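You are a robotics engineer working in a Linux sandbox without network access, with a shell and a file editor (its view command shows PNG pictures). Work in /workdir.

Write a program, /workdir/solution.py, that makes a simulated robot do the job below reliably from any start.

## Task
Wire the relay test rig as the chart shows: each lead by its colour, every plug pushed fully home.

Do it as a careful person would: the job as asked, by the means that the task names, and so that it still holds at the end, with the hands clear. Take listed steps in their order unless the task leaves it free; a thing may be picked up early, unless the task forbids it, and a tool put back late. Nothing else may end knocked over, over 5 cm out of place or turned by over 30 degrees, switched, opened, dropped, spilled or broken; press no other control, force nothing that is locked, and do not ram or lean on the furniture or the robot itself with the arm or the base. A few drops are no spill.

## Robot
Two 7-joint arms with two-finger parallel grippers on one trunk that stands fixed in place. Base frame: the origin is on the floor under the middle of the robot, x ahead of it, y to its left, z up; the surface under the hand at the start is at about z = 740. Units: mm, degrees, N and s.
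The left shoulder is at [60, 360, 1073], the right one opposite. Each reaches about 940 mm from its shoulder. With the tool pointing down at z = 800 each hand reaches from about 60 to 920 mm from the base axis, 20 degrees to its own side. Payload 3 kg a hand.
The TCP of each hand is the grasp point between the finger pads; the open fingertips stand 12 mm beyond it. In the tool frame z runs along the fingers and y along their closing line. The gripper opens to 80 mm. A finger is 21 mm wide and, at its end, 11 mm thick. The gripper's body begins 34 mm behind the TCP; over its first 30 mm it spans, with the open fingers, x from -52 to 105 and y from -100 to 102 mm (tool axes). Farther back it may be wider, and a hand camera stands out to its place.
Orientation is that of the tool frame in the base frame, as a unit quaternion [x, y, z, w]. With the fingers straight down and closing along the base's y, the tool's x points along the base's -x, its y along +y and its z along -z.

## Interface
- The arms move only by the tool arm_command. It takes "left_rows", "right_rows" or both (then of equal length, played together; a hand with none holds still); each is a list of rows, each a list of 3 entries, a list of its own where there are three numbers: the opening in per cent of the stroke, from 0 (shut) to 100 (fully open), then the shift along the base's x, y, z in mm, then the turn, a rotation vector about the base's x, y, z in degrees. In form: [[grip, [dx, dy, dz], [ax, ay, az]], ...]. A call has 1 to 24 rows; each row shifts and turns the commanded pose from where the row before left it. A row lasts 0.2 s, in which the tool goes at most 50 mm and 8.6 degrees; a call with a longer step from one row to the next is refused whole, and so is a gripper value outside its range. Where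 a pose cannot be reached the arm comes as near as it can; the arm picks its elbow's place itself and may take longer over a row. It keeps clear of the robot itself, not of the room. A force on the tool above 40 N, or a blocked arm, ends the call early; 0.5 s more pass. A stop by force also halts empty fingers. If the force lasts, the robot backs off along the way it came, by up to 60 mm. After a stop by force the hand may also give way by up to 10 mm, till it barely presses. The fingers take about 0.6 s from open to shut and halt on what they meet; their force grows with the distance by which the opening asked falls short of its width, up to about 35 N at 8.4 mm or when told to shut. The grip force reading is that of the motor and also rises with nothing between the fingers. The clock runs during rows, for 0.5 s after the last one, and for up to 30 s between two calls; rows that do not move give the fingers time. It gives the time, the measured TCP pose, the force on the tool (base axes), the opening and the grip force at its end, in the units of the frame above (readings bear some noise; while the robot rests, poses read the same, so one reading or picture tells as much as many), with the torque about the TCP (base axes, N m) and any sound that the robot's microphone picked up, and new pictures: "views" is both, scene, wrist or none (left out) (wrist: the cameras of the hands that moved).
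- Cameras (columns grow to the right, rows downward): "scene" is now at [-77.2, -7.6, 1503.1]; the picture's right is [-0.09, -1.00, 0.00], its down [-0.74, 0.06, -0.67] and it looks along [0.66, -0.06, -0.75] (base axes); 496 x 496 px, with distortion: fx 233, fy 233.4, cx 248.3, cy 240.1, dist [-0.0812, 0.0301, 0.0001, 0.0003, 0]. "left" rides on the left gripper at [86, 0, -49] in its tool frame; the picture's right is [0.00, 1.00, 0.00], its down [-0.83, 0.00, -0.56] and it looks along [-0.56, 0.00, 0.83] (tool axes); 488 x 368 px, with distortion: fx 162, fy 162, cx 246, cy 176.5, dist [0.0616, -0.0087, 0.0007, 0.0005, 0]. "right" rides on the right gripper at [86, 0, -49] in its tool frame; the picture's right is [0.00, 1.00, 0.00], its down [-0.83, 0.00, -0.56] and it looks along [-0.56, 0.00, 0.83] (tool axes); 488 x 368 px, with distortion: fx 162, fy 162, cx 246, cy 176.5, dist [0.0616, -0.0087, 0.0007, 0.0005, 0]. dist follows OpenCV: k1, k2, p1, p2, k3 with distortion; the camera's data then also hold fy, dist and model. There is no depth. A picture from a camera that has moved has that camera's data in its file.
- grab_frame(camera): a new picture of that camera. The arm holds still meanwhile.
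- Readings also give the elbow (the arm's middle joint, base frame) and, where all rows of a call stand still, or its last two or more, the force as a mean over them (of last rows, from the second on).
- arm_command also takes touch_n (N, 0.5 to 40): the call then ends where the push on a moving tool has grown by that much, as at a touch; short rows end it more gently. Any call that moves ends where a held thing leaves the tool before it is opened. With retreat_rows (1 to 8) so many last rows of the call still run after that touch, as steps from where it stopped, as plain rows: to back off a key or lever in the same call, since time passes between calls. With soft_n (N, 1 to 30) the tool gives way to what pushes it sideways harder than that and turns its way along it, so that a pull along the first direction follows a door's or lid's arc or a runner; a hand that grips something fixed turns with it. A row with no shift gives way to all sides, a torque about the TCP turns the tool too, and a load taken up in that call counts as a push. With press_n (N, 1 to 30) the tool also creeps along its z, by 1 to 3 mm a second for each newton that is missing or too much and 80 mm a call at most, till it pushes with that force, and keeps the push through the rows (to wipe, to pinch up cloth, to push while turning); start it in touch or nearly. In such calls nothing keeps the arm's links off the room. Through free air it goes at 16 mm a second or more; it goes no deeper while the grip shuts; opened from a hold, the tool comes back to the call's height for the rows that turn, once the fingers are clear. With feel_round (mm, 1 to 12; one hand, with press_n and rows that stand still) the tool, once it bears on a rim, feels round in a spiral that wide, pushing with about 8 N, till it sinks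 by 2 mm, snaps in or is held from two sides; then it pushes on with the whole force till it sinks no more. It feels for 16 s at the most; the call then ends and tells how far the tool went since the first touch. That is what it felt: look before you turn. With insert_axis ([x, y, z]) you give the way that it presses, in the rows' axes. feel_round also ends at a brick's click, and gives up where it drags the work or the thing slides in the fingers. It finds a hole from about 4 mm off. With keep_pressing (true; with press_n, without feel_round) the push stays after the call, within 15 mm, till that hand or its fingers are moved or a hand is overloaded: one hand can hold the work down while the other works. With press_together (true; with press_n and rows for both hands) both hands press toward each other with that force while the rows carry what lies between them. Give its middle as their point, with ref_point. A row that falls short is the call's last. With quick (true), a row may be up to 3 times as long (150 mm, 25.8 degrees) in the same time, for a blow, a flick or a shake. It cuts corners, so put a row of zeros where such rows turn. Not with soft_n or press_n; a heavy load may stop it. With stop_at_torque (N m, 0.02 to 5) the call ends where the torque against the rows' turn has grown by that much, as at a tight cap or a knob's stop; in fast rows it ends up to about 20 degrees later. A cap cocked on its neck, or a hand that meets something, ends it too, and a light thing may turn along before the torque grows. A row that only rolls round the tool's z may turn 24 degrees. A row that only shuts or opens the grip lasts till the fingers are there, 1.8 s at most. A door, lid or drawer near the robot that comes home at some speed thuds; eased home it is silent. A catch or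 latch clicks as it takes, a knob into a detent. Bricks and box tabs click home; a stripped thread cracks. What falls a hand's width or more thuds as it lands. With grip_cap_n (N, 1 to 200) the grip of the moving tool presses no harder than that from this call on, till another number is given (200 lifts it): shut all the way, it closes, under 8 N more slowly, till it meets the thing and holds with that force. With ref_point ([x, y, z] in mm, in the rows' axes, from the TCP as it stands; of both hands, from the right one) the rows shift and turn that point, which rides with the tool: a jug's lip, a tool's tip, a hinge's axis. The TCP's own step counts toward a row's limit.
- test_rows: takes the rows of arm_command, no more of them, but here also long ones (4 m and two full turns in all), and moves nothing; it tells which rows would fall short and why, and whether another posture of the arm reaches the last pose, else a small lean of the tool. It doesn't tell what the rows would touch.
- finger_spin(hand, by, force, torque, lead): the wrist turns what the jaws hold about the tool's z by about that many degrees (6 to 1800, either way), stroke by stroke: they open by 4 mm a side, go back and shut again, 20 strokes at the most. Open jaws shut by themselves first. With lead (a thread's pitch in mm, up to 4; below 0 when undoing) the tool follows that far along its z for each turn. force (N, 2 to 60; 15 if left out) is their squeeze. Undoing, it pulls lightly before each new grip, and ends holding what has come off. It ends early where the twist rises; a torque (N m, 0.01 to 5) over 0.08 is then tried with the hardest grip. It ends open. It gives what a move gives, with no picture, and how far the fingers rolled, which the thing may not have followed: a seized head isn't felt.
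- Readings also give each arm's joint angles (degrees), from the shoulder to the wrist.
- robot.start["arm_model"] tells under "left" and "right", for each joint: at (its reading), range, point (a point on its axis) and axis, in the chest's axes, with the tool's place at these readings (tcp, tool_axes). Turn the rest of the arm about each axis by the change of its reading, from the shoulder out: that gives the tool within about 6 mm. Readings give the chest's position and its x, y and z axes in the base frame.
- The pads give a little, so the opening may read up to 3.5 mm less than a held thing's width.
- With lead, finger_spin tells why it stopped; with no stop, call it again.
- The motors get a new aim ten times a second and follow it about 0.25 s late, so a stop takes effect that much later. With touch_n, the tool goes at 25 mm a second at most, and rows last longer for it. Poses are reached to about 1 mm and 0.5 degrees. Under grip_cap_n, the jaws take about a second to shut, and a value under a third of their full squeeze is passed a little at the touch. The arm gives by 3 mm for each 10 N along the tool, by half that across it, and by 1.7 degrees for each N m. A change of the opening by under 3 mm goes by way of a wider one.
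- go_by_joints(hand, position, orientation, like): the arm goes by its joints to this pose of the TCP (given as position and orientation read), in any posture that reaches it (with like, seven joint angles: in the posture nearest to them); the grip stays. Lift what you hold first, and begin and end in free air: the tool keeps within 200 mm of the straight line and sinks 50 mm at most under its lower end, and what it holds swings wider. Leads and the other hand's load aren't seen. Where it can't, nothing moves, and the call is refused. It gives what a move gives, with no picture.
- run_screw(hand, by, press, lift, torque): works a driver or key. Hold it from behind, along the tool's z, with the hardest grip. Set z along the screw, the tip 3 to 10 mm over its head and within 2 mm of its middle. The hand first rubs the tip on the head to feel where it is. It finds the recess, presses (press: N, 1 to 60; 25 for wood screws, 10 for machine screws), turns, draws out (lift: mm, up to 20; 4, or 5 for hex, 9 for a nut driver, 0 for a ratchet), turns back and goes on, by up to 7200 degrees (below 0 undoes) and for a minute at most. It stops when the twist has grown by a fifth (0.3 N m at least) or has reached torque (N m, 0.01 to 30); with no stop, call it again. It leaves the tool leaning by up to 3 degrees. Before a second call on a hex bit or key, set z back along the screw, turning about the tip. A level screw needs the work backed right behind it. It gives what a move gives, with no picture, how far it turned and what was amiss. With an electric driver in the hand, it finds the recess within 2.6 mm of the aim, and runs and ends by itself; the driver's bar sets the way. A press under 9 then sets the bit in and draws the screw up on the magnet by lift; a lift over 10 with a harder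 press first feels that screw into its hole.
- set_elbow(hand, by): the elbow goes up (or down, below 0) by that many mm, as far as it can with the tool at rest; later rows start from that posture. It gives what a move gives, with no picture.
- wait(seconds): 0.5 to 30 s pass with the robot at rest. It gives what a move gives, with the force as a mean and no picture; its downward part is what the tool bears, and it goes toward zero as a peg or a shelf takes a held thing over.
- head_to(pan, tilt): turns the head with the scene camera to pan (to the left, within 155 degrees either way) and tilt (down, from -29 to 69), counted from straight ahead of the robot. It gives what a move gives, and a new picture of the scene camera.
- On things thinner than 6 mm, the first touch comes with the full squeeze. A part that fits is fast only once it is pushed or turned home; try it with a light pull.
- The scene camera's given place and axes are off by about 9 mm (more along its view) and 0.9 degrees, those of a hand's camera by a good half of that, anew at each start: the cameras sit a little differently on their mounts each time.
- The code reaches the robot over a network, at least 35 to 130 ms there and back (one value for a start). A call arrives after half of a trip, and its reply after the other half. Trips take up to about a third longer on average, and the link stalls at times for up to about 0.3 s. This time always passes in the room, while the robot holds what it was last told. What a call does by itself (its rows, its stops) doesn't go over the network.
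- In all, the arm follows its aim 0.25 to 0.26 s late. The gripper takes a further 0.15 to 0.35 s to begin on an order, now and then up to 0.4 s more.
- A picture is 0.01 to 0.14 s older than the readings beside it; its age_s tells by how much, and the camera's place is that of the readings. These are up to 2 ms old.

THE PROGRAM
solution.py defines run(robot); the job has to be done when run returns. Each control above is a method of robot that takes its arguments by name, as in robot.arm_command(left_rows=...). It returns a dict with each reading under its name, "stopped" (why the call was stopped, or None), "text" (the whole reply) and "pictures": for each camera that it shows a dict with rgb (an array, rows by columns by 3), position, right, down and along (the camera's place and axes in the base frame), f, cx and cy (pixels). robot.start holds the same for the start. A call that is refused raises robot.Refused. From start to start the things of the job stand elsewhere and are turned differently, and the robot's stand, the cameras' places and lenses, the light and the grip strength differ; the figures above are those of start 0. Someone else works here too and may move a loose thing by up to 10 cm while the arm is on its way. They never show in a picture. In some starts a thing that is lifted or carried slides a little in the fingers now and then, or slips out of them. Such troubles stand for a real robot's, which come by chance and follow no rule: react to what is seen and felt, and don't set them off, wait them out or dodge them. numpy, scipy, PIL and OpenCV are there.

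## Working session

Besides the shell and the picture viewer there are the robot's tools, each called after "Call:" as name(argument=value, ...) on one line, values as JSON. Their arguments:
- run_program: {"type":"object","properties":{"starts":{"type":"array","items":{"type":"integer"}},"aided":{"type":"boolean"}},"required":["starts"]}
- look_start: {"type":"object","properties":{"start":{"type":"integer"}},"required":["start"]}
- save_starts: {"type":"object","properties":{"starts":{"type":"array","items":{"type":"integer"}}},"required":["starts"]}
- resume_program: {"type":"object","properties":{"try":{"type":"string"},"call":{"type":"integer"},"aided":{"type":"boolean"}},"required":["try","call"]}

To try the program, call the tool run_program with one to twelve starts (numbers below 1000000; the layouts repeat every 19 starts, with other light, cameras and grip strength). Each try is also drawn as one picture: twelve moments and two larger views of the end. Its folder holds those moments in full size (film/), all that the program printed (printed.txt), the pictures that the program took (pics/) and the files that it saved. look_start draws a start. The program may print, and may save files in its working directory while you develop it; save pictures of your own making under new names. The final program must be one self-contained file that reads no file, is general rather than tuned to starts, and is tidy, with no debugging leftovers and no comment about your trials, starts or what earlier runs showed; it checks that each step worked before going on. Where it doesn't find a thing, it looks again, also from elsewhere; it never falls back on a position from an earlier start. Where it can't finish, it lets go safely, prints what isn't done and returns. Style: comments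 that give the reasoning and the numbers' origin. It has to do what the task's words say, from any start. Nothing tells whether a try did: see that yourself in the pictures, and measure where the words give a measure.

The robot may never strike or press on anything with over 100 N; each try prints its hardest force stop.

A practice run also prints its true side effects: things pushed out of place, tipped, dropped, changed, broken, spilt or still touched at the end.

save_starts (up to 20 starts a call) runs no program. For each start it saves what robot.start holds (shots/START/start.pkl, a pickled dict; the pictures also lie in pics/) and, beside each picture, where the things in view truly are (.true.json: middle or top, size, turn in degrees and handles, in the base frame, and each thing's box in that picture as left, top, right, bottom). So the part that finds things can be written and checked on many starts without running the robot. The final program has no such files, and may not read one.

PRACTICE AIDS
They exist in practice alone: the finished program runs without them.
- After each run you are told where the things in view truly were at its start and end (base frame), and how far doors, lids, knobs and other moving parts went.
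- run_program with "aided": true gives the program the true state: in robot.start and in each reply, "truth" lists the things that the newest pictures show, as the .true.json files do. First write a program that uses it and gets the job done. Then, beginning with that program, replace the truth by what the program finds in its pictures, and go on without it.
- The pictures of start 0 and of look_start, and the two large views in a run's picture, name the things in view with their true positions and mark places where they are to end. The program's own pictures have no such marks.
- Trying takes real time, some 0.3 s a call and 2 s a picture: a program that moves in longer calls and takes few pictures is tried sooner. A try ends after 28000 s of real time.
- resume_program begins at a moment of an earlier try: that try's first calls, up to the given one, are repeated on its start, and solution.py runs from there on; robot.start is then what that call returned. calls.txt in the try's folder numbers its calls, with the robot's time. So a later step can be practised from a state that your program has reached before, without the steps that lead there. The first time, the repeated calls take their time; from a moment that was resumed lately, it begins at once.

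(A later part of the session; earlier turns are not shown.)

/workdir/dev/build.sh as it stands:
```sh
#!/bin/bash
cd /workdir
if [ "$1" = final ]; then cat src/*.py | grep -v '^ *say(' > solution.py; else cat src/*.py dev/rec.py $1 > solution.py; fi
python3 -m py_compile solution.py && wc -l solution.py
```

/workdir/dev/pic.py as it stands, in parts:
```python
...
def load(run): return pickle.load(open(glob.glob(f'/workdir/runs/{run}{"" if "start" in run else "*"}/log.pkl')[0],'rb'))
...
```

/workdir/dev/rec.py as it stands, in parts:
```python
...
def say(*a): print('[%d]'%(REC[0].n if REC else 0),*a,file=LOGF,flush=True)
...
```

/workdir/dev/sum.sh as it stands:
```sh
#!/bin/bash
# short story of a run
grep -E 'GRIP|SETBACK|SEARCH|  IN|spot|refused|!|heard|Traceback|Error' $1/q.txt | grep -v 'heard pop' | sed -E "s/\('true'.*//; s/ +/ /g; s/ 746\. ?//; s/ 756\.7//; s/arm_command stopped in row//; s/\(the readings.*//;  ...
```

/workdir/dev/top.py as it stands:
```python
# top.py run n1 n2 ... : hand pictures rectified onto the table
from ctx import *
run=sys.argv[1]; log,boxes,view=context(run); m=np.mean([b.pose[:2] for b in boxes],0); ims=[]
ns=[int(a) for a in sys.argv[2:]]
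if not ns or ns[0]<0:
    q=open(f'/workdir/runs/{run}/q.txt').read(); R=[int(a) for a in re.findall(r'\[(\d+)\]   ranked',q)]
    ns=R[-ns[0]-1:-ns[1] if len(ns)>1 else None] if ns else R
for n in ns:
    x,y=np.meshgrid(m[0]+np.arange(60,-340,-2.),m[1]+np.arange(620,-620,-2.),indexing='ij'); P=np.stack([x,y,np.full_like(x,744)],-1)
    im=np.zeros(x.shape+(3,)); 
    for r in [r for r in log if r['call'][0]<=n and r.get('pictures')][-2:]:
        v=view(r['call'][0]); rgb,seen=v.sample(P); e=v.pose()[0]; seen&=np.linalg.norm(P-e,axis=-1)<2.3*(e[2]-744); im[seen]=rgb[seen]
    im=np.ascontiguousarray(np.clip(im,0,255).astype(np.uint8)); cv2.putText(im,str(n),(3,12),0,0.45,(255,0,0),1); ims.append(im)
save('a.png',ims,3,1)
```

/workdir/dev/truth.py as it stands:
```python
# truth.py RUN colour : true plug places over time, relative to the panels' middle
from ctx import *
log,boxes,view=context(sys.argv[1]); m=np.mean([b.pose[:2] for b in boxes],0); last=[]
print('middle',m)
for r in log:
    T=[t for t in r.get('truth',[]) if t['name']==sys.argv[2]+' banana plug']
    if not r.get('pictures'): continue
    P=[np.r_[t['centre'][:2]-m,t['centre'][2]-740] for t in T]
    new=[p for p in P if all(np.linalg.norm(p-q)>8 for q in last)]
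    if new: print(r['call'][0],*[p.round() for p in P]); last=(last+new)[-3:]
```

Call:
run_program(starts=[8,17,10,18,16,14,2,13], aided=true)

```text
start 8: the program ran to its end; ended at 1665 s after 1127 calls; force stops 0; side effects: none; picture: runs/026_start8/film.png
truly, at the start (base frame, mm): red test lead middle [299.0, -111.0, 742.0]; red banana plug middle [282.0, 126.0, 746.0], turned -151.0 degrees; red banana plug middle [316.0, -347.0, 746.0], turned 38.0 degrees; blue test lead middle [337.0, -151.0, 742.0]; blue banana plug middle [326.0, 86.0, 746.0], turned -10.0 degrees; blue banana plug middle [350.0, -388.0, 746.0], turned 36.0 degrees; green test lead middle [387.0, -231.0, 742.0]; green banana plug middle [381.0, 6.0, 746.0], turned -147.0 degrees; green banana plug middle [392.0, -468.0, 746.0], turned 145.0 degrees; yellow test lead middle [438.0, -25.0, 742.0]; yellow banana plug middle [460.0, 211.0, 746.0], turned -159.0 degrees; yellow banana plug middle [414.0, -261.0, 746.0], turned 124.0 degrees; black test lead middle [489.0, -229.0, 742.0]; black banana plug middle [492.0, 7.0, 746.0], turned -21.0 degrees; black banana plug middle [489.0, -467.0, 746.0], turned 13.0 degrees; bench supply middle [630.0, 115.0, 802.0], turned -93.0 degrees
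truly, at the end (base frame, mm): red test lead middle [413.0, 13.0, 762.0]; red banana plug middle [525.0, 76.0, 792.0], turned 86.0 degrees; red banana plug middle [549.0, -55.0, 792.0], turned -95.0 degrees; blue test lead middle [405.0, -263.0, 762.0]; blue banana plug middle [535.0, -214.0, 792.0], turned 90.0 degrees; blue banana plug middle [517.0, -349.0, 792.0], turned -98.0 degrees; green test lead middle [422.0, 77.0, 763.0]; green banana plug middle [552.0, -15.0, 792.0], turned -95.0 degrees; green banana plug middle [530.0, 166.0, 792.0], turned 91.0 degrees; yellow test lead middle [409.0, -273.0, 764.0]; yellow banana plug middle [511.0, -394.0, 792.0], turned -97.0 degrees; yellow banana plug middle [539.0, -174.0, 792.0], turned 86.0 degrees; black test lead middle [421.0, 17.0, 770.0]; black banana plug middle [527.0, 121.0, 792.0], turned -93.0 degrees; black banana plug middle [546.0, -94.0, 792.0], turned 86.0 degrees; milliohm meter middle [619.0, -362.0, 802.0], turned -97.0 degrees
The rig is wired as the chart shows.

start 17: the program ran to its end; ended at 1496 s after 986 calls; force stops 0; side effects: none; picture: runs/026_start17/film.png
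truly, at the start (base frame, mm): red test lead middle [327.0, -231.0, 742.0]; red banana plug middle [293.0, 4.0, 746.0], turned 173.0 degrees; red banana plug middle [362.0, -465.0, 746.0], turned -8.0 degrees; blue test lead middle [339.0, -6.0, 742.0]; blue banana plug middle [338.0, 230.0, 746.0], turned -18.0 degrees; blue banana plug middle [369.0, -240.0, 746.0], turned 106.0 degrees; green test lead middle [440.0, -34.0, 744.0]; green banana plug middle [495.0, 196.0, 746.0], turned -3.0 degrees; green banana plug middle [398.0, -265.0, 746.0], turned -154.0 degrees; yellow test lead middle [400.0, -48.0, 742.0]; yellow banana plug middle [374.0, 183.0, 746.0], turned 142.0 degrees; yellow banana plug middle [465.0, -274.0, 746.0], turned 83.0 degrees; black test lead middle [458.0, -129.0, 742.0]; black banana plug middle [408.0, 102.0, 746.0], turned 37.0 degrees; black banana plug middle [511.0, -359.0, 746.0], turned 5.0 degrees; bench supply middle [654.0, 100.0, 802.0], turned -90.0 degrees
truly, at the end (base frame, mm): red test lead middle [409.0, 10.0, 762.0]; red banana plug middle [512.0, -57.0, 792.0], turned 97.0 degrees; red banana plug middle [551.0, 55.0, 792.0], turned 91.0 degrees; blue test lead middle [420.0, -295.0, 761.0]; blue banana plug middle [534.0, -351.0, 792.0], turned -90.0 degrees; blue banana plug middle [514.0, -217.0, 792.0], turned 92.0 degrees; green test lead middle [411.0, 71.0, 765.0]; green banana plug middle [512.0, -17.0, 792.0], turned -103.0 degrees; green banana plug middle [551.0, 146.0, 792.0], turned 88.0 degrees; yellow test lead middle [408.0, -290.0, 764.0]; yellow banana plug middle [513.0, -177.0, 792.0], turned 95.0 degrees; yellow banana plug middle [535.0, -396.0, 792.0], turned 94.0 degrees; black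 test lead middle [412.0, 13.0, 767.0]; black banana plug middle [513.0, -97.0, 792.0], turned -90.0 degrees; black banana plug middle [551.0, 100.0, 792.0], turned 90.0 degrees; milliohm meter middle [638.0, -350.0, 802.0], turned -90.0 degrees
The rig is wired as the chart shows.

start 10: the program ran to its end; ended at 1771 s after 1110 calls; force stops 0; side effects: none; picture: runs/026_start10/film.png
truly, at the start (base frame, mm): red test lead middle [325.0, 125.0, 742.0]; red banana plug middle [323.0, 362.0, 746.0], turned -154.0 degrees; red banana plug middle [328.0, -112.0, 746.0], turned 34.0 degrees; blue test lead middle [388.0, 14.0, 742.0]; blue banana plug middle [379.0, 251.0, 746.0], turned -11.0 degrees; blue banana plug middle [400.0, -223.0, 746.0], turned 35.0 degrees; green test lead middle [479.0, -62.0, 743.0]; green banana plug middle [430.0, 169.0, 746.0], turned -169.0 degrees; green banana plug middle [549.0, -286.0, 746.0], turned -147.0 degrees; yellow test lead middle [517.0, -13.0, 742.0]; yellow banana plug middle [562.0, 219.0, 746.0], turned 72.0 degrees; yellow banana plug middle [486.0, -248.0, 746.0], turned 29.0 degrees; black test lead middle [549.0, 122.0, 742.0]; black banana plug middle [559.0, 358.0, 746.0], turned -30.0 degrees; black banana plug middle [527.0, -113.0, 746.0], turned -16.0 degrees; milliohm meter middle [665.0, -166.0, 802.0], turned -96.0 degrees
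truly, at the end (base frame, mm): red test lead middle [469.0, 201.0, 764.0]; red banana plug middle [586.0, 274.0, 792.0], turned 99.0 degrees; red banana plug middle [600.0, 141.0, 792.0], turned 90.0 degrees; blue test lead middle [460.0, -69.0, 762.0]; blue banana plug middle [599.0, -19.0, 792.0], turned 90.0 degrees; blue banana plug middle [563.0, -155.0, 792.0], turned -95.0 degrees; green test lead middle [472.0, 261.0, 765.0]; green banana plug middle [585.0, 364.0, 792.0], turned 91.0 degrees; green banana plug middle [601.0, 181.0, 792.0], turned 90.0 degrees; yellow test lead middle [383.0, -26.0, 743.0]; yellow banana plug middle [600.0, 21.0, 792.0], turned 90.0 degrees; black test lead middle [478.0, 204.0, 763.0]; black banana plug middle [585.0, 319.0, 792.0], turned 93.0 degrees; black banana plug middle [600.0, 101.0, 792.0], turned 93.0 degrees; bench supply middle [689.0, 321.0, 802.0], turned -89.0 degrees
Not done: yellow plug not home in meter HI

start 18: the program ran to its end; ended at 1614 s after 1035 calls; force stops 0; side effects: none; picture: runs/026_start18/film.png
truly, at the start (base frame, mm): red test lead middle [366.0, 44.0, 742.0]; red banana plug middle [364.0, 281.0, 746.0], turned -155.0 degrees; red banana plug middle [367.0, -193.0, 746.0], turned 37.0 degrees; blue test lead middle [466.0, 168.0, 742.0]; blue banana plug middle [470.0, 405.0, 746.0], turned -13.0 degrees; blue banana plug middle [464.0, -69.0, 746.0], turned 15.0 degrees; green test lead middle [417.0, -52.0, 742.0]; green banana plug middle [459.0, 182.0, 746.0], turned -162.0 degrees; green banana plug middle [374.0, -284.0, 746.0], turned 138.0 degrees; yellow test lead middle [518.0, 157.0, 745.0]; yellow banana plug middle [550.0, 391.0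, 746.0], turned -28.0 degrees; yellow banana plug middle [459.0, -71.0, 759.0], turned 9.0 degrees; black test lead middle [502.0, 49.0, 742.0]; black banana plug middle [486.0, 286.0, 746.0], turned -26.0 degrees; black banana plug middle [519.0, -187.0, 746.0], turned 25.0 degrees; bench supply middle [673.0, 256.0, 802.0], turned -93.0 degrees
truly, at the end (base frame, mm): red test lead middle [435.0, 151.0, 763.0]; red banana plug middle [549.0, 79.0, 792.0], turned -99.0 degrees; red banana plug middle [567.0, 214.0, 792.0], turned 87.0 degrees; blue test lead middle [439.0, -137.0, 766.0]; blue banana plug middle [577.0, -207.0, 792.0], turned -117.0 degrees; blue banana plug middle [548.0, -81.0, 792.0], turned 90.0 degrees; green test lead middle [442.0, 215.0, 765.0]; green banana plug middle [548.0, 119.0, 792.0], turned 90.0 degrees; green banana plug middle [572.0, 303.0, 792.0], turned -155.0 degrees; yellow test lead middle [435.0, -119.0, 768.0]; yellow banana plug middle [548.0, -41.0, 792.0], turned -90.0 degrees; yellow banana plug middle [557.0, -248.0, 792.0], turned 62.0 degrees; black test lead middle [443.0, 154.0, 764.0]; black banana plug middle [549.0, 39.0, 792.0], turned -95.0 degrees; black banana plug middle [570.0, 258.0, 792.0], turned 89.0 degrees; bench supply middle [674.0, 254.0, 802.0], turned -92.0 degrees
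The rig is wired as the chart shows.

start 16: the program ran to its end; ended at 1617 s after 947 calls; force stops 0; side effects: none; picture: runs/026_start16/film.png
truly, at the start (base frame, mm): red test lead middle [285.0, -118.0, 742.0]; red banana plug middle [296.0, 119.0, 746.0], turned -157.0 degrees; red banana plug middle [274.0, -355.0, 746.0], turned 31.0 degrees; blue test lead middle [328.0, 35.0, 742.0]; blue banana plug middle [321.0, 272.0, 746.0], turned -11.0 degrees; blue banana plug middle [336.0, -202.0, 746.0], turned 35.0 degrees; green test lead middle [402.0, -95.0, 742.0]; green banana plug middle [392.0, 142.0, 746.0], turned -146.0 degrees; green banana plug middle [411.0, -331.0, 746.0], turned 145.0 degrees; yellow test lead middle [434.0, 32.0, 742.0]; yellow banana plug middle [428.0, 268.0, 746.0], turned -152.0 degrees; yellow banana plug middle [440.0, -205.0, 746.0], turned 131.0 degrees; black test lead middle [462.0, -91.0, 742.0]; black banana plug middle [474.0, 145.0, 746.0], turned -23.0 degrees; black banana plug middle [453.0, -328.0, 746.0], turned 11.0 degrees; milliohm meter middle [625.0, -266.0, 802.0], turned -95.0 degrees
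truly, at the end (base frame, mm): red test lead middle [403.0, 98.0, 762.0]; red banana plug middle [501.0, 34.0, 792.0], turned -98.0 degrees; red banana plug middle [546.0, 161.0, 792.0], turned 98.0 degrees; blue test lead middle [393.0, -189.0, 765.0]; blue banana plug middle [522.0, -257.0, 792.0], turned 100.0 degrees; blue banana plug middle [517.0, -125.0, 792.0], turned 102.0 degrees; green test lead middle [397.0, 144.0, 764.0]; green banana plug middle [497.0, 74.0, 792.0], turned 96.0 degrees; green banana plug middle [534.0, 250.0, 792.0], turned 98.0 degrees; yellow test lead middle [397.0, -194.0, 764.0]; yellow banana plug middle [513.0, -85.0, 792.0], turned 101.0 degrees; yellow banana plug middle [518.0, -302.0, 792.0], turned -97.0 degrees; black test lead middle [404.0, 89.0, 768.0]; black banana plug middle [504.0, -6.0, 792.0], turned 98.0 degrees; black banana plug middle [540.0, 205.0, 792.0], turned 98.0 degrees; milliohm meter middle [625.0, -266.0, 802.0], turned -95.0 degrees
The rig is wired as the chart shows.

start 14: the program ran to its end; ended at 1591 s after 1030 calls; force stops 0; side effects: none; picture: runs/026_start14/film.png
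truly, at the start (base frame, mm): red test lead middle [578.0, -70.0, 743.0]; red banana plug middle [539.0, 159.0, 747.0], turned 117.0 degrees; red banana plug middle [578.0, -306.0, 746.0], turned 13.0 degrees; blue test lead middle [586.0, 155.0, 743.0]; blue banana plug middle [588.0, 390.0, 746.0], turned -151.0 degrees; blue banana plug middle [646.0, -65.0, 747.0], turned -56.0 degrees; green test lead middle [619.0, -9.0, 742.0]; green banana plug middle [628.0, 229.0, 746.0], turned -159.0 degrees; green banana plug middle [609.0, -245.0, 746.0], turned 133.0 degrees; yellow test lead middle [660.0, -9.0, 742.0]; yellow banana plug middle [673.0, 227.0, 746.0], turned -154.0 degrees; yellow banana plug middle [647.0, -246.0, 746.0], turned 104.0 degrees; black test lead middle [729.0, 69.0, 742.0]; black banana plug middle [723.0, 306.0, 746.0], turned -19.0 degrees; black banana plug middle [737.0, -167.0, 746.0], turned 15.0 degrees; milliohm meter middle [890.0, -221.0, 802.0], turned -90.0 degrees
truly, at the end (base frame, mm): red test lead middle [628.0, 109.0, 767.0]; red banana plug middle [740.0, 82.0, 792.0], turned 97.0 degrees; red banana plug middle [744.0, 210.0, 792.0], turned 92.0 degrees; blue test lead middle [666.0, -162.0, 764.0]; blue banana plug middle [786.0, -221.0, 792.0], turned -91.0 degrees; blue banana plug middle [759.0, -77.0, 792.0], turned -83.0 degrees; green test lead middle [621.0, 211.0, 768.0]; green banana plug middle [741.0, 299.0, 792.0], turned -87.0 degrees; green banana plug middle [735.0, 121.0, 792.0], turned 97.0 degrees; yellow test lead middle [656.0, -155.0, 760.0]; yellow banana plug middle [753.0, -38.0, 792.0], turned -84.0 degrees; yellow banana plug middle [786.0, -266.0, 792.0], turned 152.0 degrees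; black test lead middle [632.0, 132.0, 762.0]; black banana plug middle [742.0, 255.0, 792.0], turned 92.0 degrees; black banana plug middle [745.0, 42.0, 792.0], turned -93.0 degrees
The rig is wired as the chart shows.

start 2: the program ran to its end; ended at 1191 s after 747 calls; force stops 0; side effects: none; picture: runs/026_start2/film.png
truly, at the start (base frame, mm): red test lead middle [562.0, -75.0, 746.0]; red banana plug middle [509.0, 157.0, 746.0], turned -171.0 degrees; red banana plug middle [610.0, -306.0, 746.0], turned -170.0 degrees; blue test lead middle [451.0, 84.0, 742.0]; blue banana plug middle [475.0, 319.0, 746.0], turned -18.0 degrees; blue banana plug middle [430.0, -153.0, 746.0], turned 27.0 degrees; green test lead middle [508.0, 61.0, 742.0]; green banana plug middle [542.0, 296.0, 746.0], turned 178.0 degrees; green banana plug middle [474.0, -173.0, 746.0], turned 131.0 degrees; yellow test lead middle [584.0, -64.0, 744.0]; yellow banana plug middle [557.0, 164.0, 746.0], turned 170.0 degrees; yellow banana plug middle [569.0, -299.0, 746.0], turned -175.0 degrees; black test lead middle [597.0, 89.0, 742.0]; black banana plug middle [597.0, 325.0, 746.0], turned -17.0 degrees; black banana plug middle [599.0, -148.0, 746.0], turned 26.0 degrees; milliohm meter middle [774.0, -203.0, 802.0], turned -86.0 degrees
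truly, at the end (base frame, mm): red test lead middle [545.0, 160.0, 764.0]; red banana plug middle [695.0, 209.0, 792.0], turned 94.0 degrees; red banana plug middle [639.0, 93.0, 792.0], turned -91.0 degrees; blue test lead middle [534.0, -144.0, 764.0]; blue banana plug middle [636.0, -67.0, 792.0], turned -92.0 degrees; blue banana plug middle [672.0, -210.0, 792.0], turned 26.0 degrees; green test lead middle [545.0, 225.0, 771.0]; green banana plug middle [689.0, 299.0, 792.0], turned -86.0 degrees; green banana plug middle [639.0, 133.0, 792.0], turned 89.0 degrees; yellow test lead middle [544.0, -148.0, 763.0]; yellow banana plug middle [675.0, -255.0, 792.0], turned 95.0 degrees; yellow banana plug middle [637.0, -27.0, 792.0], turned -160.0 degrees; black test lead middle [545.0, 155.0, 770.0]; black banana plug middle [638.0, 53.0, 792.0], turned -91.0 degrees; black banana plug middle [692.0, 254.0, 792.0], turned 94.0 degrees
The rig is wired as the chart shows.

start 13: the program ran to its end; ended at 2210 s after 1442 calls; force stops 0; side effects: none; picture: runs/026_start13/film.png
truly, at the start (base frame, mm): red test lead middle [496.0, 14.0, 742.0]; red banana plug middle [484.0, 251.0, 746.0], turned -152.0 degrees; red banana plug middle [508.0, -223.0, 746.0], turned 36.0 degrees; blue test lead middle [589.0, 123.0, 742.0]; blue banana plug middle [639.0, 355.0, 746.0], turned -18.0 degrees; blue banana plug middle [541.0, -109.0, 746.0], turned 10.0 degrees; green test lead middle [596.0, -78.0, 742.0]; green banana plug middle [610.0, 159.0, 746.0], turned -14.0 degrees; green banana plug middle [580.0, -314.0, 746.0], turned 136.0 degrees; yellow test lead middle [621.0, 0.0, 742.0]; yellow banana plug middle [616.0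, 237.0, 746.0], turned -144.0 degrees; yellow banana plug middle [627.0, -237.0, 746.0], turned 111.0 degrees; black test lead middle [683.0, 29.0, 742.0]; black banana plug middle [668.0, 265.0, 746.0], turned -17.0 degrees; black banana plug middle [702.0, -207.0, 746.0], turned 17.0 degrees; bench supply middle [810.0, 212.0, 802.0], turned -85.0 degrees
truly, at the end (base frame, mm): red test lead middle [598.0, 74.0, 764.0]; red banana plug middle [711.0, 157.0, 792.0], turned 95.0 degrees; red banana plug middle [731.0, 33.0, 792.0], turned -88.0 degrees; blue test lead middle [530.0, -176.0, 740.0]; green test lead middle [596.0, 138.0, 769.0]; green banana plug middle [727.0, 73.0, 792.0], turned 95.0 degrees; green banana plug middle [703.0, 247.0, 792.0], turned -83.0 degrees; yellow test lead middle [761.0, -473.0, 745.0]; yellow banana plug middle [596.0, -515.0, 747.0], turned 0.0 degrees; yellow banana plug middle [960.0, -573.0, 746.0], turned -96.0 degrees; black test lead middle [603.0, 84.0, 763.0]; black banana plug middle [734.0, -6.0, 792.0], turned -143.0 degrees; black banana plug middle [707.0, 202.0, 792.0], turned -102.0 degrees
Not done: yellow plug not home in jig COM; yellow plug not home in meter HI; blue plug not home in meter LO
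```

```bash
cd /workdir; for s in 10 13; do echo "== $s"; dev/sum.sh runs/026_start$s 100 | head -48 | cut -c1-120; done
```

```text
== 10

[45] stow green [432 160] 104 L 0 44 jig 0
[87] stow blue [ 399 -214] -88 R 0 44 jig 5
[138] stow red [ 327 -103] -90 L 0 0 jig 1
[186] fetch yellow [ 487 -239] -96 R 180 44 jig 4
[245] stow yellow [ 403 -243] -76 R 0 44 jig 4
[292] fetch black [ 527 -105] -99 L -70 50 jig 2
[323] plug black [ 438 -105] -86 L 0 44 jig 2 IN True 
[370] plug black [427 373] 60 L 0 44 supply 1 IN True 
[411] plug yellow [ 441 -364] 176 R 0 50 jig 4 IN True 
[452] SEARCH ['yellow']
[489] SEARCH ['yellow']
[528] plug blue [ 456 -410] 169 R 0 50 jig 5 IN True 
[570] plug blue [ 417 -321] -62 R 0 44 meter 1 IN True 
[604] plug red [925 582] 8 L 0 44 jig 1 IN True 
[658] plug red [456 466] 72 L 0 44 supply 2 SB
[695] plug red [456 466] 72 L 0 44 supply 2 SB
[726] fetch red [456 466] 72 L 0 0 supply 2
[751] plug red [432 434] 77 L 0 44 supply 2 IN True 
[785] plug green [464 522] -171 L 0 44 jig 0 IN True 
[837] plug green [440 460] 59 L 0 44 supply 0 SB
[865] fetch green [440 460] 59 L 0 0 supply 0
[890] plug green [463 423] 60 L 0 44 supply 0 IN True 
[925] SEARCH ['yellow']
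[959] SEARCH ['yellow']
[1002] SEARCH ['yellow']
[1042] SEARCH ['yellow']
== 13

[45] stow red [483 241] 93 L 0 44 jig 1
[88] stow yellow [ 625 -229] -89 R 0 44 jig 4
[141] stow blue [ 541 -100] -102 R 0 44 jig 5
[185] stow green [608 150] 86 L 0 44 jig 0
[232] fetch black [666 257] 95 L 70 50 jig 2
[263] plug black [543 255] 87 L 0 44 jig 2 IN True 
[303] plug black [526 297] 78 L 0 44 supply 1 IN True 
[333] plug blue [ 553 -478] -115 R 0 50 jig 5 IN True 
[377] SEARCH ['blue']
[405] SEARCH ['blue']
[433] plug red [565 526] 123 L 0 44 jig 1 IN True 
[476] plug red [564 362] 64 L 0 44 supply 2 IN True 
[506] plug green [921 476] 23 L 0 44 jig 0 IN True 
[548] plug green [558 376] 77 L 0 44 supply 0 IN True 
[578] plug yellow [ 540 -548] -132 R 0 44 jig 4 SB
[602] stow yellow [ 540 -547] -131 R 0 0 jig 4
[638] plug yellow [ 581 -466] -112 R 0 44 jig 4 SB
[659] plug yellow [ 581 -466] -112 R 0 44 jig 4 SB
[681] stow yellow [ 581 -466] -112 R 0 0 jig 4
[715] stow yellow [ 578 -453] -144 R 0 0 jig 4
[749] stow yellow [ 599 -417] -105 R 0 0 jig 4
[784] stow yellow [ 659 -449] -121 R 0 0 jig 4
[818] stow yellow [ 614 -447] -109 R 0 0 jig 4
[853] plug yellow [ 588 -544] -108 R 0 44 jig 4 SB
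[874] plug yellow [ 588 -545] -109 R 0 44 jig 4 SB
[898] plug yellow [ 588 -545] -109 R 0 44 jig 4 SB
[921] plug yellow [ 588 -545] -109 R 0 44 jig 4 SB
[945] plug yellow [ 588 -545] -108 R 0 44 jig 4 SB
[968] plug yellow [ 588 -545] -109 R 0 44 jig 4 SB
[992] stow yellow [ 588 -545] -108 R 0 0 jig 4
[1033] stow yellow [ 649 -478] -98 R 0 0 jig 4
[1067] stow yellow [ 605 -516] -106 R 0 0 jig 4
[1101] stow yellow [ 620 -486] -104 R 0 0 jig 4
[1137] plug yellow [ 637 -510] -90 R 0 44 jig 4 SB
[1158] plug yellow [ 637 -512] -92 R 0 44 jig 4 SB
[1180] plug yellow [ 638 -510] -91 R 0 44 jig 4 SB
[1202] plug yellow [ 637 -512] -91 R 0 44 jig 4 SB
[1223] plug yellow [ 637 -512] -91 R 0 44 jig 4 SB
[1245] plug yellow [ 637 -512] -92 R 0 44 jig 4 SB
[1266] plug yellow [ 637 -512] -92 R 0 44 jig 4 SB
[1288] plug yellow [ 637 -512] -93 R 0 44 jig 4 SB
[1310] plug yellow [ 637 -513] -93 R 0 44 jig 4 SB
[1331] plug yellow [ 637 -513] -93 R 0 44 jig 4 SB
[1353] stow yellow [ 637 -513] -93 R 0 0 jig 4 SB
[1376] fetch yellow [ 637 -512] -93 R 180 44 jig 4
```

```bash
cd /workdir && dev/q 026_start10 411 452 'hidden' 190 | head -24; echo; dev/q 026_start13 333 377 'hidden' 190 | head -20; cd dev; python3 truth.py 026_start10 yellow | tail -4;  python3 truth.py 026_start13 blue | tail -4; python3 top.py 026_start10 489; cp ../tmp/a.png ../tmp/b.png; python3 top.py 026_start13 377
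```

```text
[411] seat black supply 1 -1.0
[411] IN True ('true', [586.0, 319.0, 792.0], ([ 62.5, 0.1, -97.7]), 90)
[411] ranked [('yel', -364, 'r', 0, 50, 'p', 0.2, 19.6), ('yel', -421, 'r', 0, 50, 'p', 0.5, 19.9), ('blu', -411, 'r', 0, 50, 'p', 0.2, 20.2), ('blu', -452, 'r', 0, 50, 'p', 0.7, 20.7), ('bl
[411] way plug yellow right [7.3] (([502.7, 22.2, 835. ]), -0.7, 50.0)
[411] 501 GRIP plug yellow [ 441. -364.4 746. ] 176 right 0 50 jig 4
[416] sighted [(([ 440.2, -366.2, 746. ]), 177, 1.2)] 0.2
[419] sighted [(([ 440.2, -366.2, 746. ]), 177, 1.2)] 0.1
[419] way plug yellow right [7.7] (([502.7, 22.2, 835. ]), -0.7, 50.0)
[421] down [ 0.6 0.1 -0.4] [-0.5 0. -0.1]
[422] shut 12.8 33.9 [0.1 0.7 0.5] [ 0.6 0.1 -0.4]
[431] carried True [ -21.8 63.1 70.6 130.8 -129.3 78.5 -58.5] 12.8
[432] held 30.5 12.8 ('true', [525.0, 21.0, 825.0], ([29.8, -0.1, -9.5]), 90)
[432] resight jig 5 [608.5 80.8 -0.8]
[432] [608.8 80.3 -0.6]
[432] stance Stance(lean=50.0, roll=0.0, room=8.3)
[436] before [ 0.5 -0.5 0.4] [-0.9 -0.4 -0.7] ('true', [577.0, 20.0, 792.0], ([ 29.8, -0.2, -10.2]), 90) [608.2 20.3 792. ]
[437] touch 5.0 [ 0. 0.3 -0.3]
[438] felt 19.1 [0. 0.3 2. ] snap
[439] pushed 20.3 [-8.9 -3.2 1.2] [-0.3 1.5 -0.9] snap
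[448] seat yellow jig 4 0.0
[448] IN True ('true', [600.0, 21.0, 792.0], ([ 60.5, 0.9, -98.6]), 91)
[452] ranked [('blu', -452, 'r', 0, 50, 'p', 0.6, 20.6), ('blu', -411, 'r', 0, 50, 'p', 1.1, 21.1), ('blu', -411, 'r', 0, 0, 's', 1.4, 21.4), ('blu', -452, 'r', 0, 44, 's', 1.5, 21.5), ('red
[452] way plug blue right [7.] (([502.8, -18.6, 835. ]), -0.5, 50.0)
[452] SEARCH ['yellow']

[333] seat black supply 1 0.0
[333] IN True ('true', [707.0, 202.0, 792.0], ([ 63.4, 0.7, -97.5]), 90)
[333] ranked [('blu', -478, 'r', 0, 50, 'p', 0.3, 19.7), ('red', 526, 'l', 0, 44, 'p', 0.0, 20.0), ('yel', -547, 'r', 0, 44, 'p', 0.1, 20.1), ('red', 526, 'l', 0, 50, 'p', 0.2, 20.1), ('yel'
[333] way plug blue right [10.] (([ 647. , -134.9, 835. ]), 4.9, 50.0)
[333] 330 GRIP plug blue [ 553.3 -478.1 746. ] -115 right 0 50 jig 5
[338] sighted [(([ 553.7, -479.2, 746. ]), -115, 1.1)] 0.4
[341] sighted [(([ 553.7, -478.8, 746. ]), -115, 1.1)] 0.5
[341] way plug blue right [7.3] (([ 647. , -134.9, 835. ]), 4.9, 50.0)
[345] down [0. 0.1 0.9] [ 0.5 -0.6 0.5]
[346] shut 12.9 42.2 [-0.4 -0.3 0.4] [0. 0.1 0.9]
[355] carried True [ -48.3 70.9 69.6 125.3 -143. 56. -81.2] 12.9
[356] held 29.0 12.9 ('true', [667.0, -134.0, 825.0], ([ 28.7, -0.6, -10.9]), 90)
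[356] resight jig 4 [743.1 -26.3 4.9]
[356] [743.5 -25.9 4.8]
[356] stance Stance(lean=50.0, roll=0.0, room=7.1)
[360] before [-0.3 -0. -0.3] [ 0.2 -0.5 -0.4] ('true', [721.0, -128.0, 791.0], ([ 29.2, 0.2, -11.8]), 90) [ 752. -125.6 792. ]
[361] touch 3.7 [-0. 0.3 -0.1]
[362] felt 14.6 [-0.1 1.2 -0.1] 
[363] pushed 16.7 [-8.4 -1.5 0.7] [-0.2 0.5 0.2] 
[364] pushed 18.8 [-11.3 -3.7 0.5] [-0.5 2. -0.7] snap
227 [-16.  82.   6.] [-187. -334.    6.]
276 [-160. -446.    6.] [ 309. -503.    7.]
432 [-67. -60.  85.] [-318. -188. -192.]
448 [  8. -60.  52.] [-328. -143. -146.]
18 [-91. 387.   6.] [-189.  -77.    6.]
172 [-179. -455.    6.] [ 158. -508.    7.]
356 [ -63. -102.   85.] [-305. -221. -204.]
373 [ 14. -94.  52.] [-314. -178. -153.]
```

View /workdir/runs/026_start10/film/06_714s.png

```text
The path /workdir/runs/026_start10/film/06_714s.png does not exist. Please provide a valid path.
```

```bash
cd /workdir && ls dev/e*.py; f=$(ls -t dev/e[0-9]*.py | head -1); echo $f; cat $f | head -50; sed -n 415,440p runs/026_start10/calls.txt | cut -c1-150; python3 - <<'EOF'
import pickle,numpy as np
log=pickle.load(open('/workdir/runs/026_start10/log.pkl','rb'))
for n,r in enumerate(log):
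    if 421<=r['call'][0]<=432: print(n+1,r['call'][0],r['call'][1],len(r['call'][2].get('right_rows',[])),r['time'],r['right_position'])
EOF
```

```text
dev/e1.py
dev/e10.py
dev/e11.py
dev/e12.py
dev/e13.py
dev/e14.py
dev/e15.py
dev/e16.py
dev/e2.py
dev/e3.py
dev/e4.py
dev/e5.py
dev/e6.py
dev/e7.py
dev/e8.py
dev/e9.py
dev/ed.py
dev/explib.py
dev/e16.py

def _run(robot):
    arm=Arm(robot,'left'); ch=Chain(robot.start,'left',[]); arm.set_grip(10.)
    for pose in (Pose(np.array([450,450,1230.]),60.),Pose(np.array([380,330,1230.]),80.),Pose(np.array([880,500,830.]),15.),Pose(np.array([460,230,850.]),0.),Pose(np.array([480,200,790.]),90.)):
        q,e=ch.solve(ch.guesses,lifted(pose,max(950,pose.point[2])),25); like=np.degrees(q[np.argmax(e*(q[:,2]>0.3))])
        arm.reply=robot.go_by_joints(hand='left',position=lifted(pose,max(950,pose.point[2])).point.tolist(),orientation=Rotation.from_matrix(tool_axes(*pose[1:])).as_quat().tolist(),like=like.tolist()); arm.resync()
        arm.move(pose,rest=2); say('at',arm.read('position'),arm.read('joint angles'),arm.read('elbow'))
        for by in (40,-15,-60,200,-100,-300,100):
            t=arm.reply['time']; arm.reply=robot.set_elbow(hand='left',by=by)
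            say(by,'%.1f'%(arm.reply['time']-t),arm.read('position'),arm.read('joint angles'),arm.read('elbow'),ch.frames(np.radians([arm.read('joint angles')]))[0][0,3],arm.read('grip_width'),arm.reply['stopped'],arm.reply['text'].split('\n')[0][:150])
            if pose.point[2]<900 and by==200: break
        arm.move(rest=2); say('after',arm.read('position'),arm.read('joint angles'))
        arm.move(lifted(pose,max(950,pose.point[2])))
415 708.5 s arm_command
416 709.4 s arm_command
417 710.1 s test_rows
418 711.8 s arm_command
419 712.6 s arm_command
420 714.3 s arm_command
421 715.9 s arm_command
422 717.3 s arm_command
423 718.5 s arm_command
424 718.7 s test_rows
425 723.9 s arm_command
426 724.1 s test_rows
427 729.4 s arm_command
428 729.5 s test_rows
429 734.8 s arm_command
430 734.9 s test_rows
431 737.7 s arm_command
432 738.5 s arm_command
433 738.7 s test_rows
434 739.7 s arm_command
435 741.1 s arm_command
436 742.1 s arm_command
437 744.2 s arm_command
438 757.2 s arm_command
439 759.4 s arm_command
440 761.0 s arm_command
301 421 arm_command 5 715.9 [452.8, -366.6, 756.3]
302 422 arm_command 2 717.3 [452.8, -366.6, 756.3]
303 423 arm_command 3 718.5 [452.6, -366.9, 786.2]
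304 425 arm_command 23 723.9 [477.0, -366.8, 1133.2]
305 427 arm_command 23 729.4 [446.2, -307.7, 1143.8]
306 429 arm_command 23 734.8 [492.9, -38.1, 944.8]
307 431 arm_command 11 737.7 [503.2, 21.4, 834.4]
308 432 arm_command 1 738.5 [503.2, 21.4, 834.5]
```

```bash
cd /workdir && cat > dev/e17.py <<'EOF'

def _run(robot):
    def low(r):
        T=[t['centre'] for t in r.get('truth',[]) if t['name']=='yellow banana plug']
        return r['time'],min(T,key=lambda c:c[2]) if T else None
    r=robot.arm_command(right_rows=[[0,[0.3,0,d],[0,0,0]] for d in (5,10,15,18,18,15,10,6)],views='scene'); say(r['right_position'],low(r))
    for n in range(14):
        time.sleep(0.1); r=robot.grab_frame(camera='scene'); say(*low(r))
    for k in range(2):
        robot.wait(seconds=3)
        for n in range(6):
            time.sleep(0.1); r=robot.grab_frame(camera='scene'); say(*low(r))
EOF
dev/build.sh dev/e17.py
```

```text
1704 solution.py
```

Call:
resume_program(try="026_start10", call=425, aided=true)

```text
start 10: the program ran to its end; ended at 714 s after 2 calls; force stops 0; side effects: yellow lead a is still touched; picture: runs/027_start10/film.png
truly, at the start (base frame, mm): red test lead middle [325.0, 125.0, 742.0]; red banana plug middle [323.0, 362.0, 746.0], turned -154.0 degrees; red banana plug middle [328.0, -112.0, 746.0], turned 34.0 degrees; blue test lead middle [388.0, 14.0, 742.0]; blue banana plug middle [379.0, 251.0, 746.0], turned -11.0 degrees; blue banana plug middle [400.0, -223.0, 746.0], turned 35.0 degrees; green test lead middle [479.0, -62.0, 743.0]; green banana plug middle [430.0, 169.0, 746.0], turned -169.0 degrees; green banana plug middle [549.0, -286.0, 746.0], turned -147.0 degrees; yellow test lead middle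 [517.0, -13.0, 742.0]; yellow banana plug middle [562.0, 219.0, 746.0], turned 72.0 degrees; yellow banana plug middle [486.0, -248.0, 746.0], turned 29.0 degrees; black test lead middle [549.0, 122.0, 742.0]; black banana plug middle [559.0, 358.0, 746.0], turned -30.0 degrees; black banana plug middle [527.0, -113.0, 746.0], turned -16.0 degrees; milliohm meter middle [665.0, -166.0, 802.0], turned -96.0 degrees
truly, at the end (base frame, mm): red test lead middle [702.0, 559.0, 744.0]; red banana plug middle [468.0, 520.0, 746.0], turned -58.0 degrees; red banana plug middle [936.0, 588.0, 747.0], turned -168.0 degrees; blue test lead middle [680.0, -448.0, 743.0]; blue banana plug middle [448.0, -405.0, 746.0], turned -49.0 degrees; blue banana plug middle [913.0, -451.0, 747.0], turned 12.0 degrees; green test lead middle [684.0, 577.0, 743.0]; green banana plug middle [909.0, 628.0, 747.0], turned 29.0 degrees; green banana plug middle [449.0, 581.0, 746.0], turned 92.0 degrees; yellow test lead middle [545.0, -339.0, 1041.0]; yellow banana plug middle [474.0, -387.0, 1220.0], turned 128.0 degrees; yellow banana plug middle [613.0, -373.0, 818.0], turned 54.0 degrees; black test lead middle [477.0, 205.0, 763.0]; black banana plug middle [585.0, 319.0, 792.0], turned 92.0 degrees; black banana plug middle [600.0, 101.0, 792.0], turned -101.0 degrees; bench supply middle [689.0, 321.0, 802.0], turned -89.0 degrees
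CRASH
```

```bash
cd /workdir && cat $(ls -dt runs/*/ | head -1)q.txt | cut -c1-120
```

```text
[1] [479.6, -366.7, 1230.1] (713.9, [539.0, -356.0, 800.0])
[2] Traceback (most recent call last):
  File "solution.py", line 1690, in run
    try: _run(r)
         ~~~~^^^
  File "solution.py", line 1700, in _run
    time.sleep(0.1); r=robot.grab_frame(camera='scene'); say(*low(r))
                                                              ~~~^^^
  File "solution.py", line 1697, in low
    return r['time'],min(T,key=lambda c:c[2]) if T else None
           ~^^^^^^^^
KeyError: 'time'
```

```bash
cd /workdir && sed -i "s/return r\['time'\],/return r.get('time'),/" dev/e17.py && dev/build.sh dev/e17.py
```

```text
1704 solution.py
```

Call:
resume_program(try="026_start10", call=425, aided=true)

```text
start 10: the program ran to its end; ended at 727 s after 29 calls; force stops 0; side effects: yellow lead a is still touched; picture: runs/028_start10/film.png
truly, at the start (base frame, mm): red test lead middle [325.0, 125.0, 742.0]; red banana plug middle [323.0, 362.0, 746.0], turned -154.0 degrees; red banana plug middle [328.0, -112.0, 746.0], turned 34.0 degrees; blue test lead middle [388.0, 14.0, 742.0]; blue banana plug middle [379.0, 251.0, 746.0], turned -11.0 degrees; blue banana plug middle [400.0, -223.0, 746.0], turned 35.0 degrees; green test lead middle [479.0, -62.0, 743.0]; green banana plug middle [430.0, 169.0, 746.0], turned -169.0 degrees; green banana plug middle [549.0, -286.0, 746.0], turned -147.0 degrees; yellow test lead middle [517.0, -13.0, 742.0]; yellow banana plug middle [562.0, 219.0, 746.0], turned 72.0 degrees; yellow banana plug middle [486.0, -248.0, 746.0], turned 29.0 degrees; black test lead middle [549.0, 122.0, 742.0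]; black banana plug middle [559.0, 358.0, 746.0], turned -30.0 degrees; black banana plug middle [527.0, -113.0, 746.0], turned -16.0 degrees; milliohm meter middle [665.0, -166.0, 802.0], turned -96.0 degrees
truly, at the end (base frame, mm): red test lead middle [702.0, 559.0, 744.0]; red banana plug middle [468.0, 520.0, 746.0], turned -58.0 degrees; red banana plug middle [936.0, 588.0, 747.0], turned -168.0 degrees; blue test lead middle [680.0, -448.0, 743.0]; blue banana plug middle [448.0, -405.0, 746.0], turned -49.0 degrees; blue banana plug middle [913.0, -451.0, 747.0], turned 12.0 degrees; green test lead middle [684.0, 577.0, 743.0]; green banana plug middle [909.0, 628.0, 747.0], turned 29.0 degrees; green banana plug middle [449.0, 581.0, 746.0], turned 92.0 degrees; yellow test lead middle [501.0, -318.0, 1032.0]; yellow banana plug middle [474.0, -387.0, 1220.0], turned 123.0 degrees; yellow banana plug middle [512.0, -318.0, 796.0], turned 74.0 degrees; black test lead middle [477.0, 205.0, 763.0]; black banana plug middle [585.0, 319.0, 792.0], turned 92.0 degrees; black banana plug middle [600.0, 101.0, 792.0], turned -101.0 degrees; bench supply middle [689.0, 321.0, 802.0], turned -89.0 degrees
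```

```bash
cd /workdir && d=$(ls -dt runs/*/ | head -1); paste <(cut -c1-60 $d/q.txt | sed 's/None//') <(tail -n 29 $d/calls.txt | grep -v wait | cut -c1-20)
```

```text
[1] [479.6, -366.7, 1230.1] (713.9, [539.0, -356.0, 800.0])	426 713.9 s arm_comm
[2]  [610.0, -380.0, 818.0]	427 714.2 s grab_fra
[3]  [588.0, -346.0, 809.0]	428 714.4 s grab_fra
[4]  [498.0, -288.0, 798.0]	429 714.6 s grab_fra
[5]  [404.0, -251.0, 813.0]	430 714.9 s grab_fra
[6]  [385.0, -264.0, 816.0]	431 715.1 s grab_fra
[7]  [445.0, -309.0, 799.0]	432 715.3 s grab_fra
[8]  [550.0, -360.0, 801.0]	433 715.5 s grab_fra
[9]  [604.0, -369.0, 814.0]	434 715.8 s grab_fra
[10]  [577.0, -334.0, 805.0]	435 716.0 s grab_fra
[11]  [490.0, -285.0, 798.0]	436 716.2 s grab_fra
[12]  [408.0, -260.0, 811.0]	437 716.4 s grab_fra
[13]  [390.0, -274.0, 813.0]	438 716.6 s grab_fra
[14]  [443.0, -313.0, 799.0]	439 716.9 s grab_fra
[15]  [539.0, -353.0, 799.0]	440 717.1 s grab_fra
[17]  [478.0, -288.0, 798.0]	442 721.0 s grab_fra
[18]  [416.0, -284.0, 805.0]	443 721.2 s grab_fra
[19]  [410.0, -301.0, 804.0]	444 721.4 s grab_fra
[20]  [460.0, -326.0, 796.0]	445 721.6 s grab_fra
[21]  [541.0, -343.0, 799.0]	446 721.8 s grab_fra
[22]  [580.0, -336.0, 806.0]	447 722.1 s grab_fra
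[24]  [524.0, -320.0, 797.0]	449 725.9 s grab_fra
[25]  [522.0, -319.0, 797.0]	450 726.1 s grab_fra
[26]  [520.0, -319.0, 797.0]	451 726.4 s grab_fra
[27]  [517.0, -319.0, 796.0]	452 726.6 s grab_fra
[28]  [515.0, -318.0, 796.0]	453 726.8 s grab_fra
[29]  [513.0, -318.0, 796.0]	454 727.0 s grab_fra
```

```bash
cd /workdir && cat > dev/e17.py <<'EOF'

def _run(robot):
    def low(r):
        T=[t['centre'] for t in r.get('truth',[]) if t['name']=='yellow banana plug']
        return r.get('time'),min(T,key=lambda c:c[2]) if T else None
    for n,d in ((13,4.0),(10,0.8),(10,0.8),(10,0.8),(5,4.2)):
        r=robot.arm_command(right_rows=[[0,[0,0,d],[0,0,0]]]*n,views='scene'); say(r['right_position'],low(r))
    for n in range(8):
        time.sleep(0.1); r=robot.grab_frame(camera='scene'); say(*low(r))
EOF
dev/build.sh dev/e17.py
```

```text
1701 solution.py
```

Call:
resume_program(try="026_start10", call=425, aided=true)

```text
start 10: the program ran to its end; ended at 726 s after 13 calls; force stops 0; side effects: yellow lead a is still touched; picture: runs/029_start10/film.png
truly, at the start (base frame, mm): red test lead middle [325.0, 125.0, 742.0]; red banana plug middle [323.0, 362.0, 746.0], turned -154.0 degrees; red banana plug middle [328.0, -112.0, 746.0], turned 34.0 degrees; blue test lead middle [388.0, 14.0, 742.0]; blue banana plug middle [379.0, 251.0, 746.0], turned -11.0 degrees; blue banana plug middle [400.0, -223.0, 746.0], turned 35.0 degrees; green test lead middle [479.0, -62.0, 743.0]; green banana plug middle [430.0, 169.0, 746.0], turned -169.0 degrees; green banana plug middle [549.0, -286.0, 746.0], turned -147.0 degrees; yellow test lead middle [517.0, -13.0, 742.0]; yellow banana plug middle [562.0, 219.0, 746.0], turned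 72.0 degrees; yellow banana plug middle [486.0, -248.0, 746.0], turned 29.0 degrees; black test lead middle [549.0, 122.0, 742.0]; black banana plug middle [559.0, 358.0, 746.0], turned -30.0 degrees; black banana plug middle [527.0, -113.0, 746.0], turned -16.0 degrees; milliohm meter middle [665.0, -166.0, 802.0], turned -96.0 degrees
truly, at the end (base frame, mm): red test lead middle [702.0, 559.0, 744.0]; red banana plug middle [468.0, 520.0, 746.0], turned -58.0 degrees; red banana plug middle [936.0, 588.0, 747.0], turned -168.0 degrees; blue test lead middle [680.0, -448.0, 743.0]; blue banana plug middle [448.0, -405.0, 746.0], turned -49.0 degrees; blue banana plug middle [913.0, -451.0, 747.0], turned 12.0 degrees; green test lead middle [684.0, 577.0, 743.0]; green banana plug middle [909.0, 628.0, 747.0], turned 29.0 degrees; green banana plug middle [449.0, 581.0, 746.0], turned 92.0 degrees; yellow test lead middle [492.0, -315.0, 1033.0]; yellow banana plug middle [471.0, -388.0, 1221.0], turned 124.0 degrees; yellow banana plug middle [493.0, -312.0, 797.0], turned 76.0 degrees; black test lead middle [477.0, 205.0, 763.0]; black banana plug middle [585.0, 319.0, 792.0], turned 92.0 degrees; black banana plug middle [600.0, 101.0, 792.0], turned -101.0 degrees; bench supply middle [689.0, 321.0, 802.0], turned -89.0 degrees
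```

```bash
cd /workdir && d=$(ls -dt runs/*/ | head -1); cut -c1-70 $d/q.txt | sed 's/None//'
```

```text
[1] [477.1, -367.2, 1185.6] (714.9, [471.0, -387.0, 1175.0])
[2] [477.1, -367.3, 1193.8] (717.6, [504.0, -282.0, 766.0])
[3] [476.6, -366.9, 1201.6] (720.2, [499.0, -297.0, 769.0])
[4] [477.1, -368.0, 1209.9] (722.8, [494.0, -308.0, 776.0])
[5] [476.8, -367.5, 1231.0] (724.5, [493.0, -312.0, 797.0])
[6]  [493.0, -312.0, 797.0]
[7]  [493.0, -312.0, 797.0]
[8]  [493.0, -312.0, 797.0]
[9]  [493.0, -312.0, 797.0]
[10]  [493.0, -312.0, 797.0]
[11]  [493.0, -312.0, 797.0]
[12]  [493.0, -312.0, 797.0]
[13]  [493.0, -312.0, 797.0]
```

```bash
cd /workdir && dev/q 026_start13 578 602 'hidden|ranked' 150 | head -12; echo ..; dev/q 026_start13 853 874 'hidden|ranked' 150 | head; echo ..; dev/q 026_start10 658 695 'hidden|ranked' 150 | head -14;  for s in 8 17 18 16 14 2; do echo "== $s"; dev/sum.sh runs/026_start$s 100 | grep -E 'SB|fetch|SEARCH|!|heard' | cut -c1-100; done
```

```text
[578] seat black supply 1 0.0
[578] seat green supply 0 0.0
[578] IN True ('true', [703.0, 247.0, 792.0], ([ 62. , 0.8, -97.9]), 90)
[578] way plug yellow right [9.8] (([643.7, -95. , 835. ]), 4.9, 44.0)
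[578] 711 GRIP plug yellow [ 540.8 -548. 746. ] -132 right 0 44 jig 4
[584] sighted [(([ 541.4, -547.8, 746. ]), -132, 1.2)] 0.0
[587] sighted [] None
[587] SETBACK
[602] way stow yellow right [7.3] (([ 910.1, -531.8, 770.7]), -10, 44.0)
[602] 953 GRIP stow yellow [ 540.1 -547.8 746. ] -131 right 0 0 jig 4
..
[853] way plug yellow right [10.] (([643.7, -95. , 835. ]), 4.9, 44.0)
[853] 1358 GRIP plug yellow [ 588.4 -544.4 746. ] -108 right 0 44 jig 4
[856] sighted [(([ 589.2, -545.6, 746. ]), -108, 1.2)] 0.0
[859] sighted [] None
[859] SETBACK
[874] way plug yellow right [10.] (([643.7, -95. , 835. ]), 4.9, 44.0)
[874] 1386 GRIP plug yellow [ 588.2 -545.8 746. ] -109 right 0 44 jig 4
..
[658] way plug red left [6.5] (([489.5, 272.6, 835. ]), 0.7, 44.0)
[658] 1127 GRIP plug red [456.7 466.5 746. ] 72 left 0 44 supply 2
[666] sighted [(([456. , 466.5, 746. ]), 72, 1.2)] 0.1
[670] sighted [] None
[670] SETBACK
[695] way plug red left [6.5] (([489.5, 272.6, 835. ]), 0.7, 44.0)
[695] 1164 GRIP plug red [456.4 466.4 746. ] 72 left 0 44 supply 2
== 8
 !E
[273] fetch black [491 -1] 90 L 70 44 jig 2
[416] fetch blue [ 401 -538] -85 R 0 44 meter 1
[612] fetch yellow [ 399 -472] -76 R 0 0 meter 2
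[645] fetch yellow [ 411 -529] -87 R 180 44 meter 2
== 17
 !E !E
[319] plug red [359 201] 50 L 0 50 supply 2 SB
[337] plug red [360 201] 51 R 0 50 supply 2 SB
[478] fetch yellow [ 401 -518] -74 R 180 44 meter 2
[613] plug black [363 256] 74 L 0 50 supply 1 SB
[739] fetch blue [ 404 -549] -56 R 0 0 meter 1
[868] plug green [369 259] 71 L 0 44 supply 0 SB
== 18
[145] fetch yellow [462 -59] -111 R -70 44 jig 4 SB
[178] fetch yellow [548 372] 76 L 180 44 jig 4
[278] stow blue [471 377] 89 R 0 44 jig 5 SB
[311] fetch blue [473 -70] -69 R -70 44 jig 5
[389] fetch black [486 277] 91 L 70 44 jig 2
[690] stow blue [ 457 -422] 165 R 0 0 jig 5 SB
[720] fetch blue [ 458 -421] 165 R 180 0 jig 5
[754] fetch blue [ 431 -426] 109 R 180 44 jig 5
[788] fetch blue [ 461 -453] 104 R 180 44 jig 5
== 16
[232] fetch black [ 453 -319] -92 L -70 44 jig 2
[565] fetch yellow [ 460 -447] 170 R 70 44 jig 4 SB
[648] plug yellow [ 400 -421] -64 L 0 44 meter 2 SB
[679] fetch yellow [ 397 -415] -59 R -110 50 meter 2 SB
[714] plug yellow [ 400 -422] -65 R 0 44 meter 2 SB
[730] fetch yellow [ 399 -421] -64 R 0 0 meter 2
== 14
[184] fetch black [ 736 -159] -89 R -110 44 jig 2
[226] stow black [492 151] 119 L 0 44 jig 2 SB
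[384] fetch blue [569 381] 77 L 0 44 jig 5
[417] fetch blue [568 224] 102 R 180 0 jig 5
[455] fetch blue [553 205] 106 R 180 0 jig 5
[603] plug green [575 446] -178 L 0 44 jig 0 SB
[623] plug black [549 391] -160 L 0 44 jig 2 SB
[648] plug black [549 391] -160 L 0 44 jig 2 SB
[747] plug black [630 301] 68 L 0 44 supply 1 SB
[800] fetch red [700 414] 16 L 110 44 jig 1
== 2
[231] fetch black [ 598 -139] -90 L -70 44 jig 2
```

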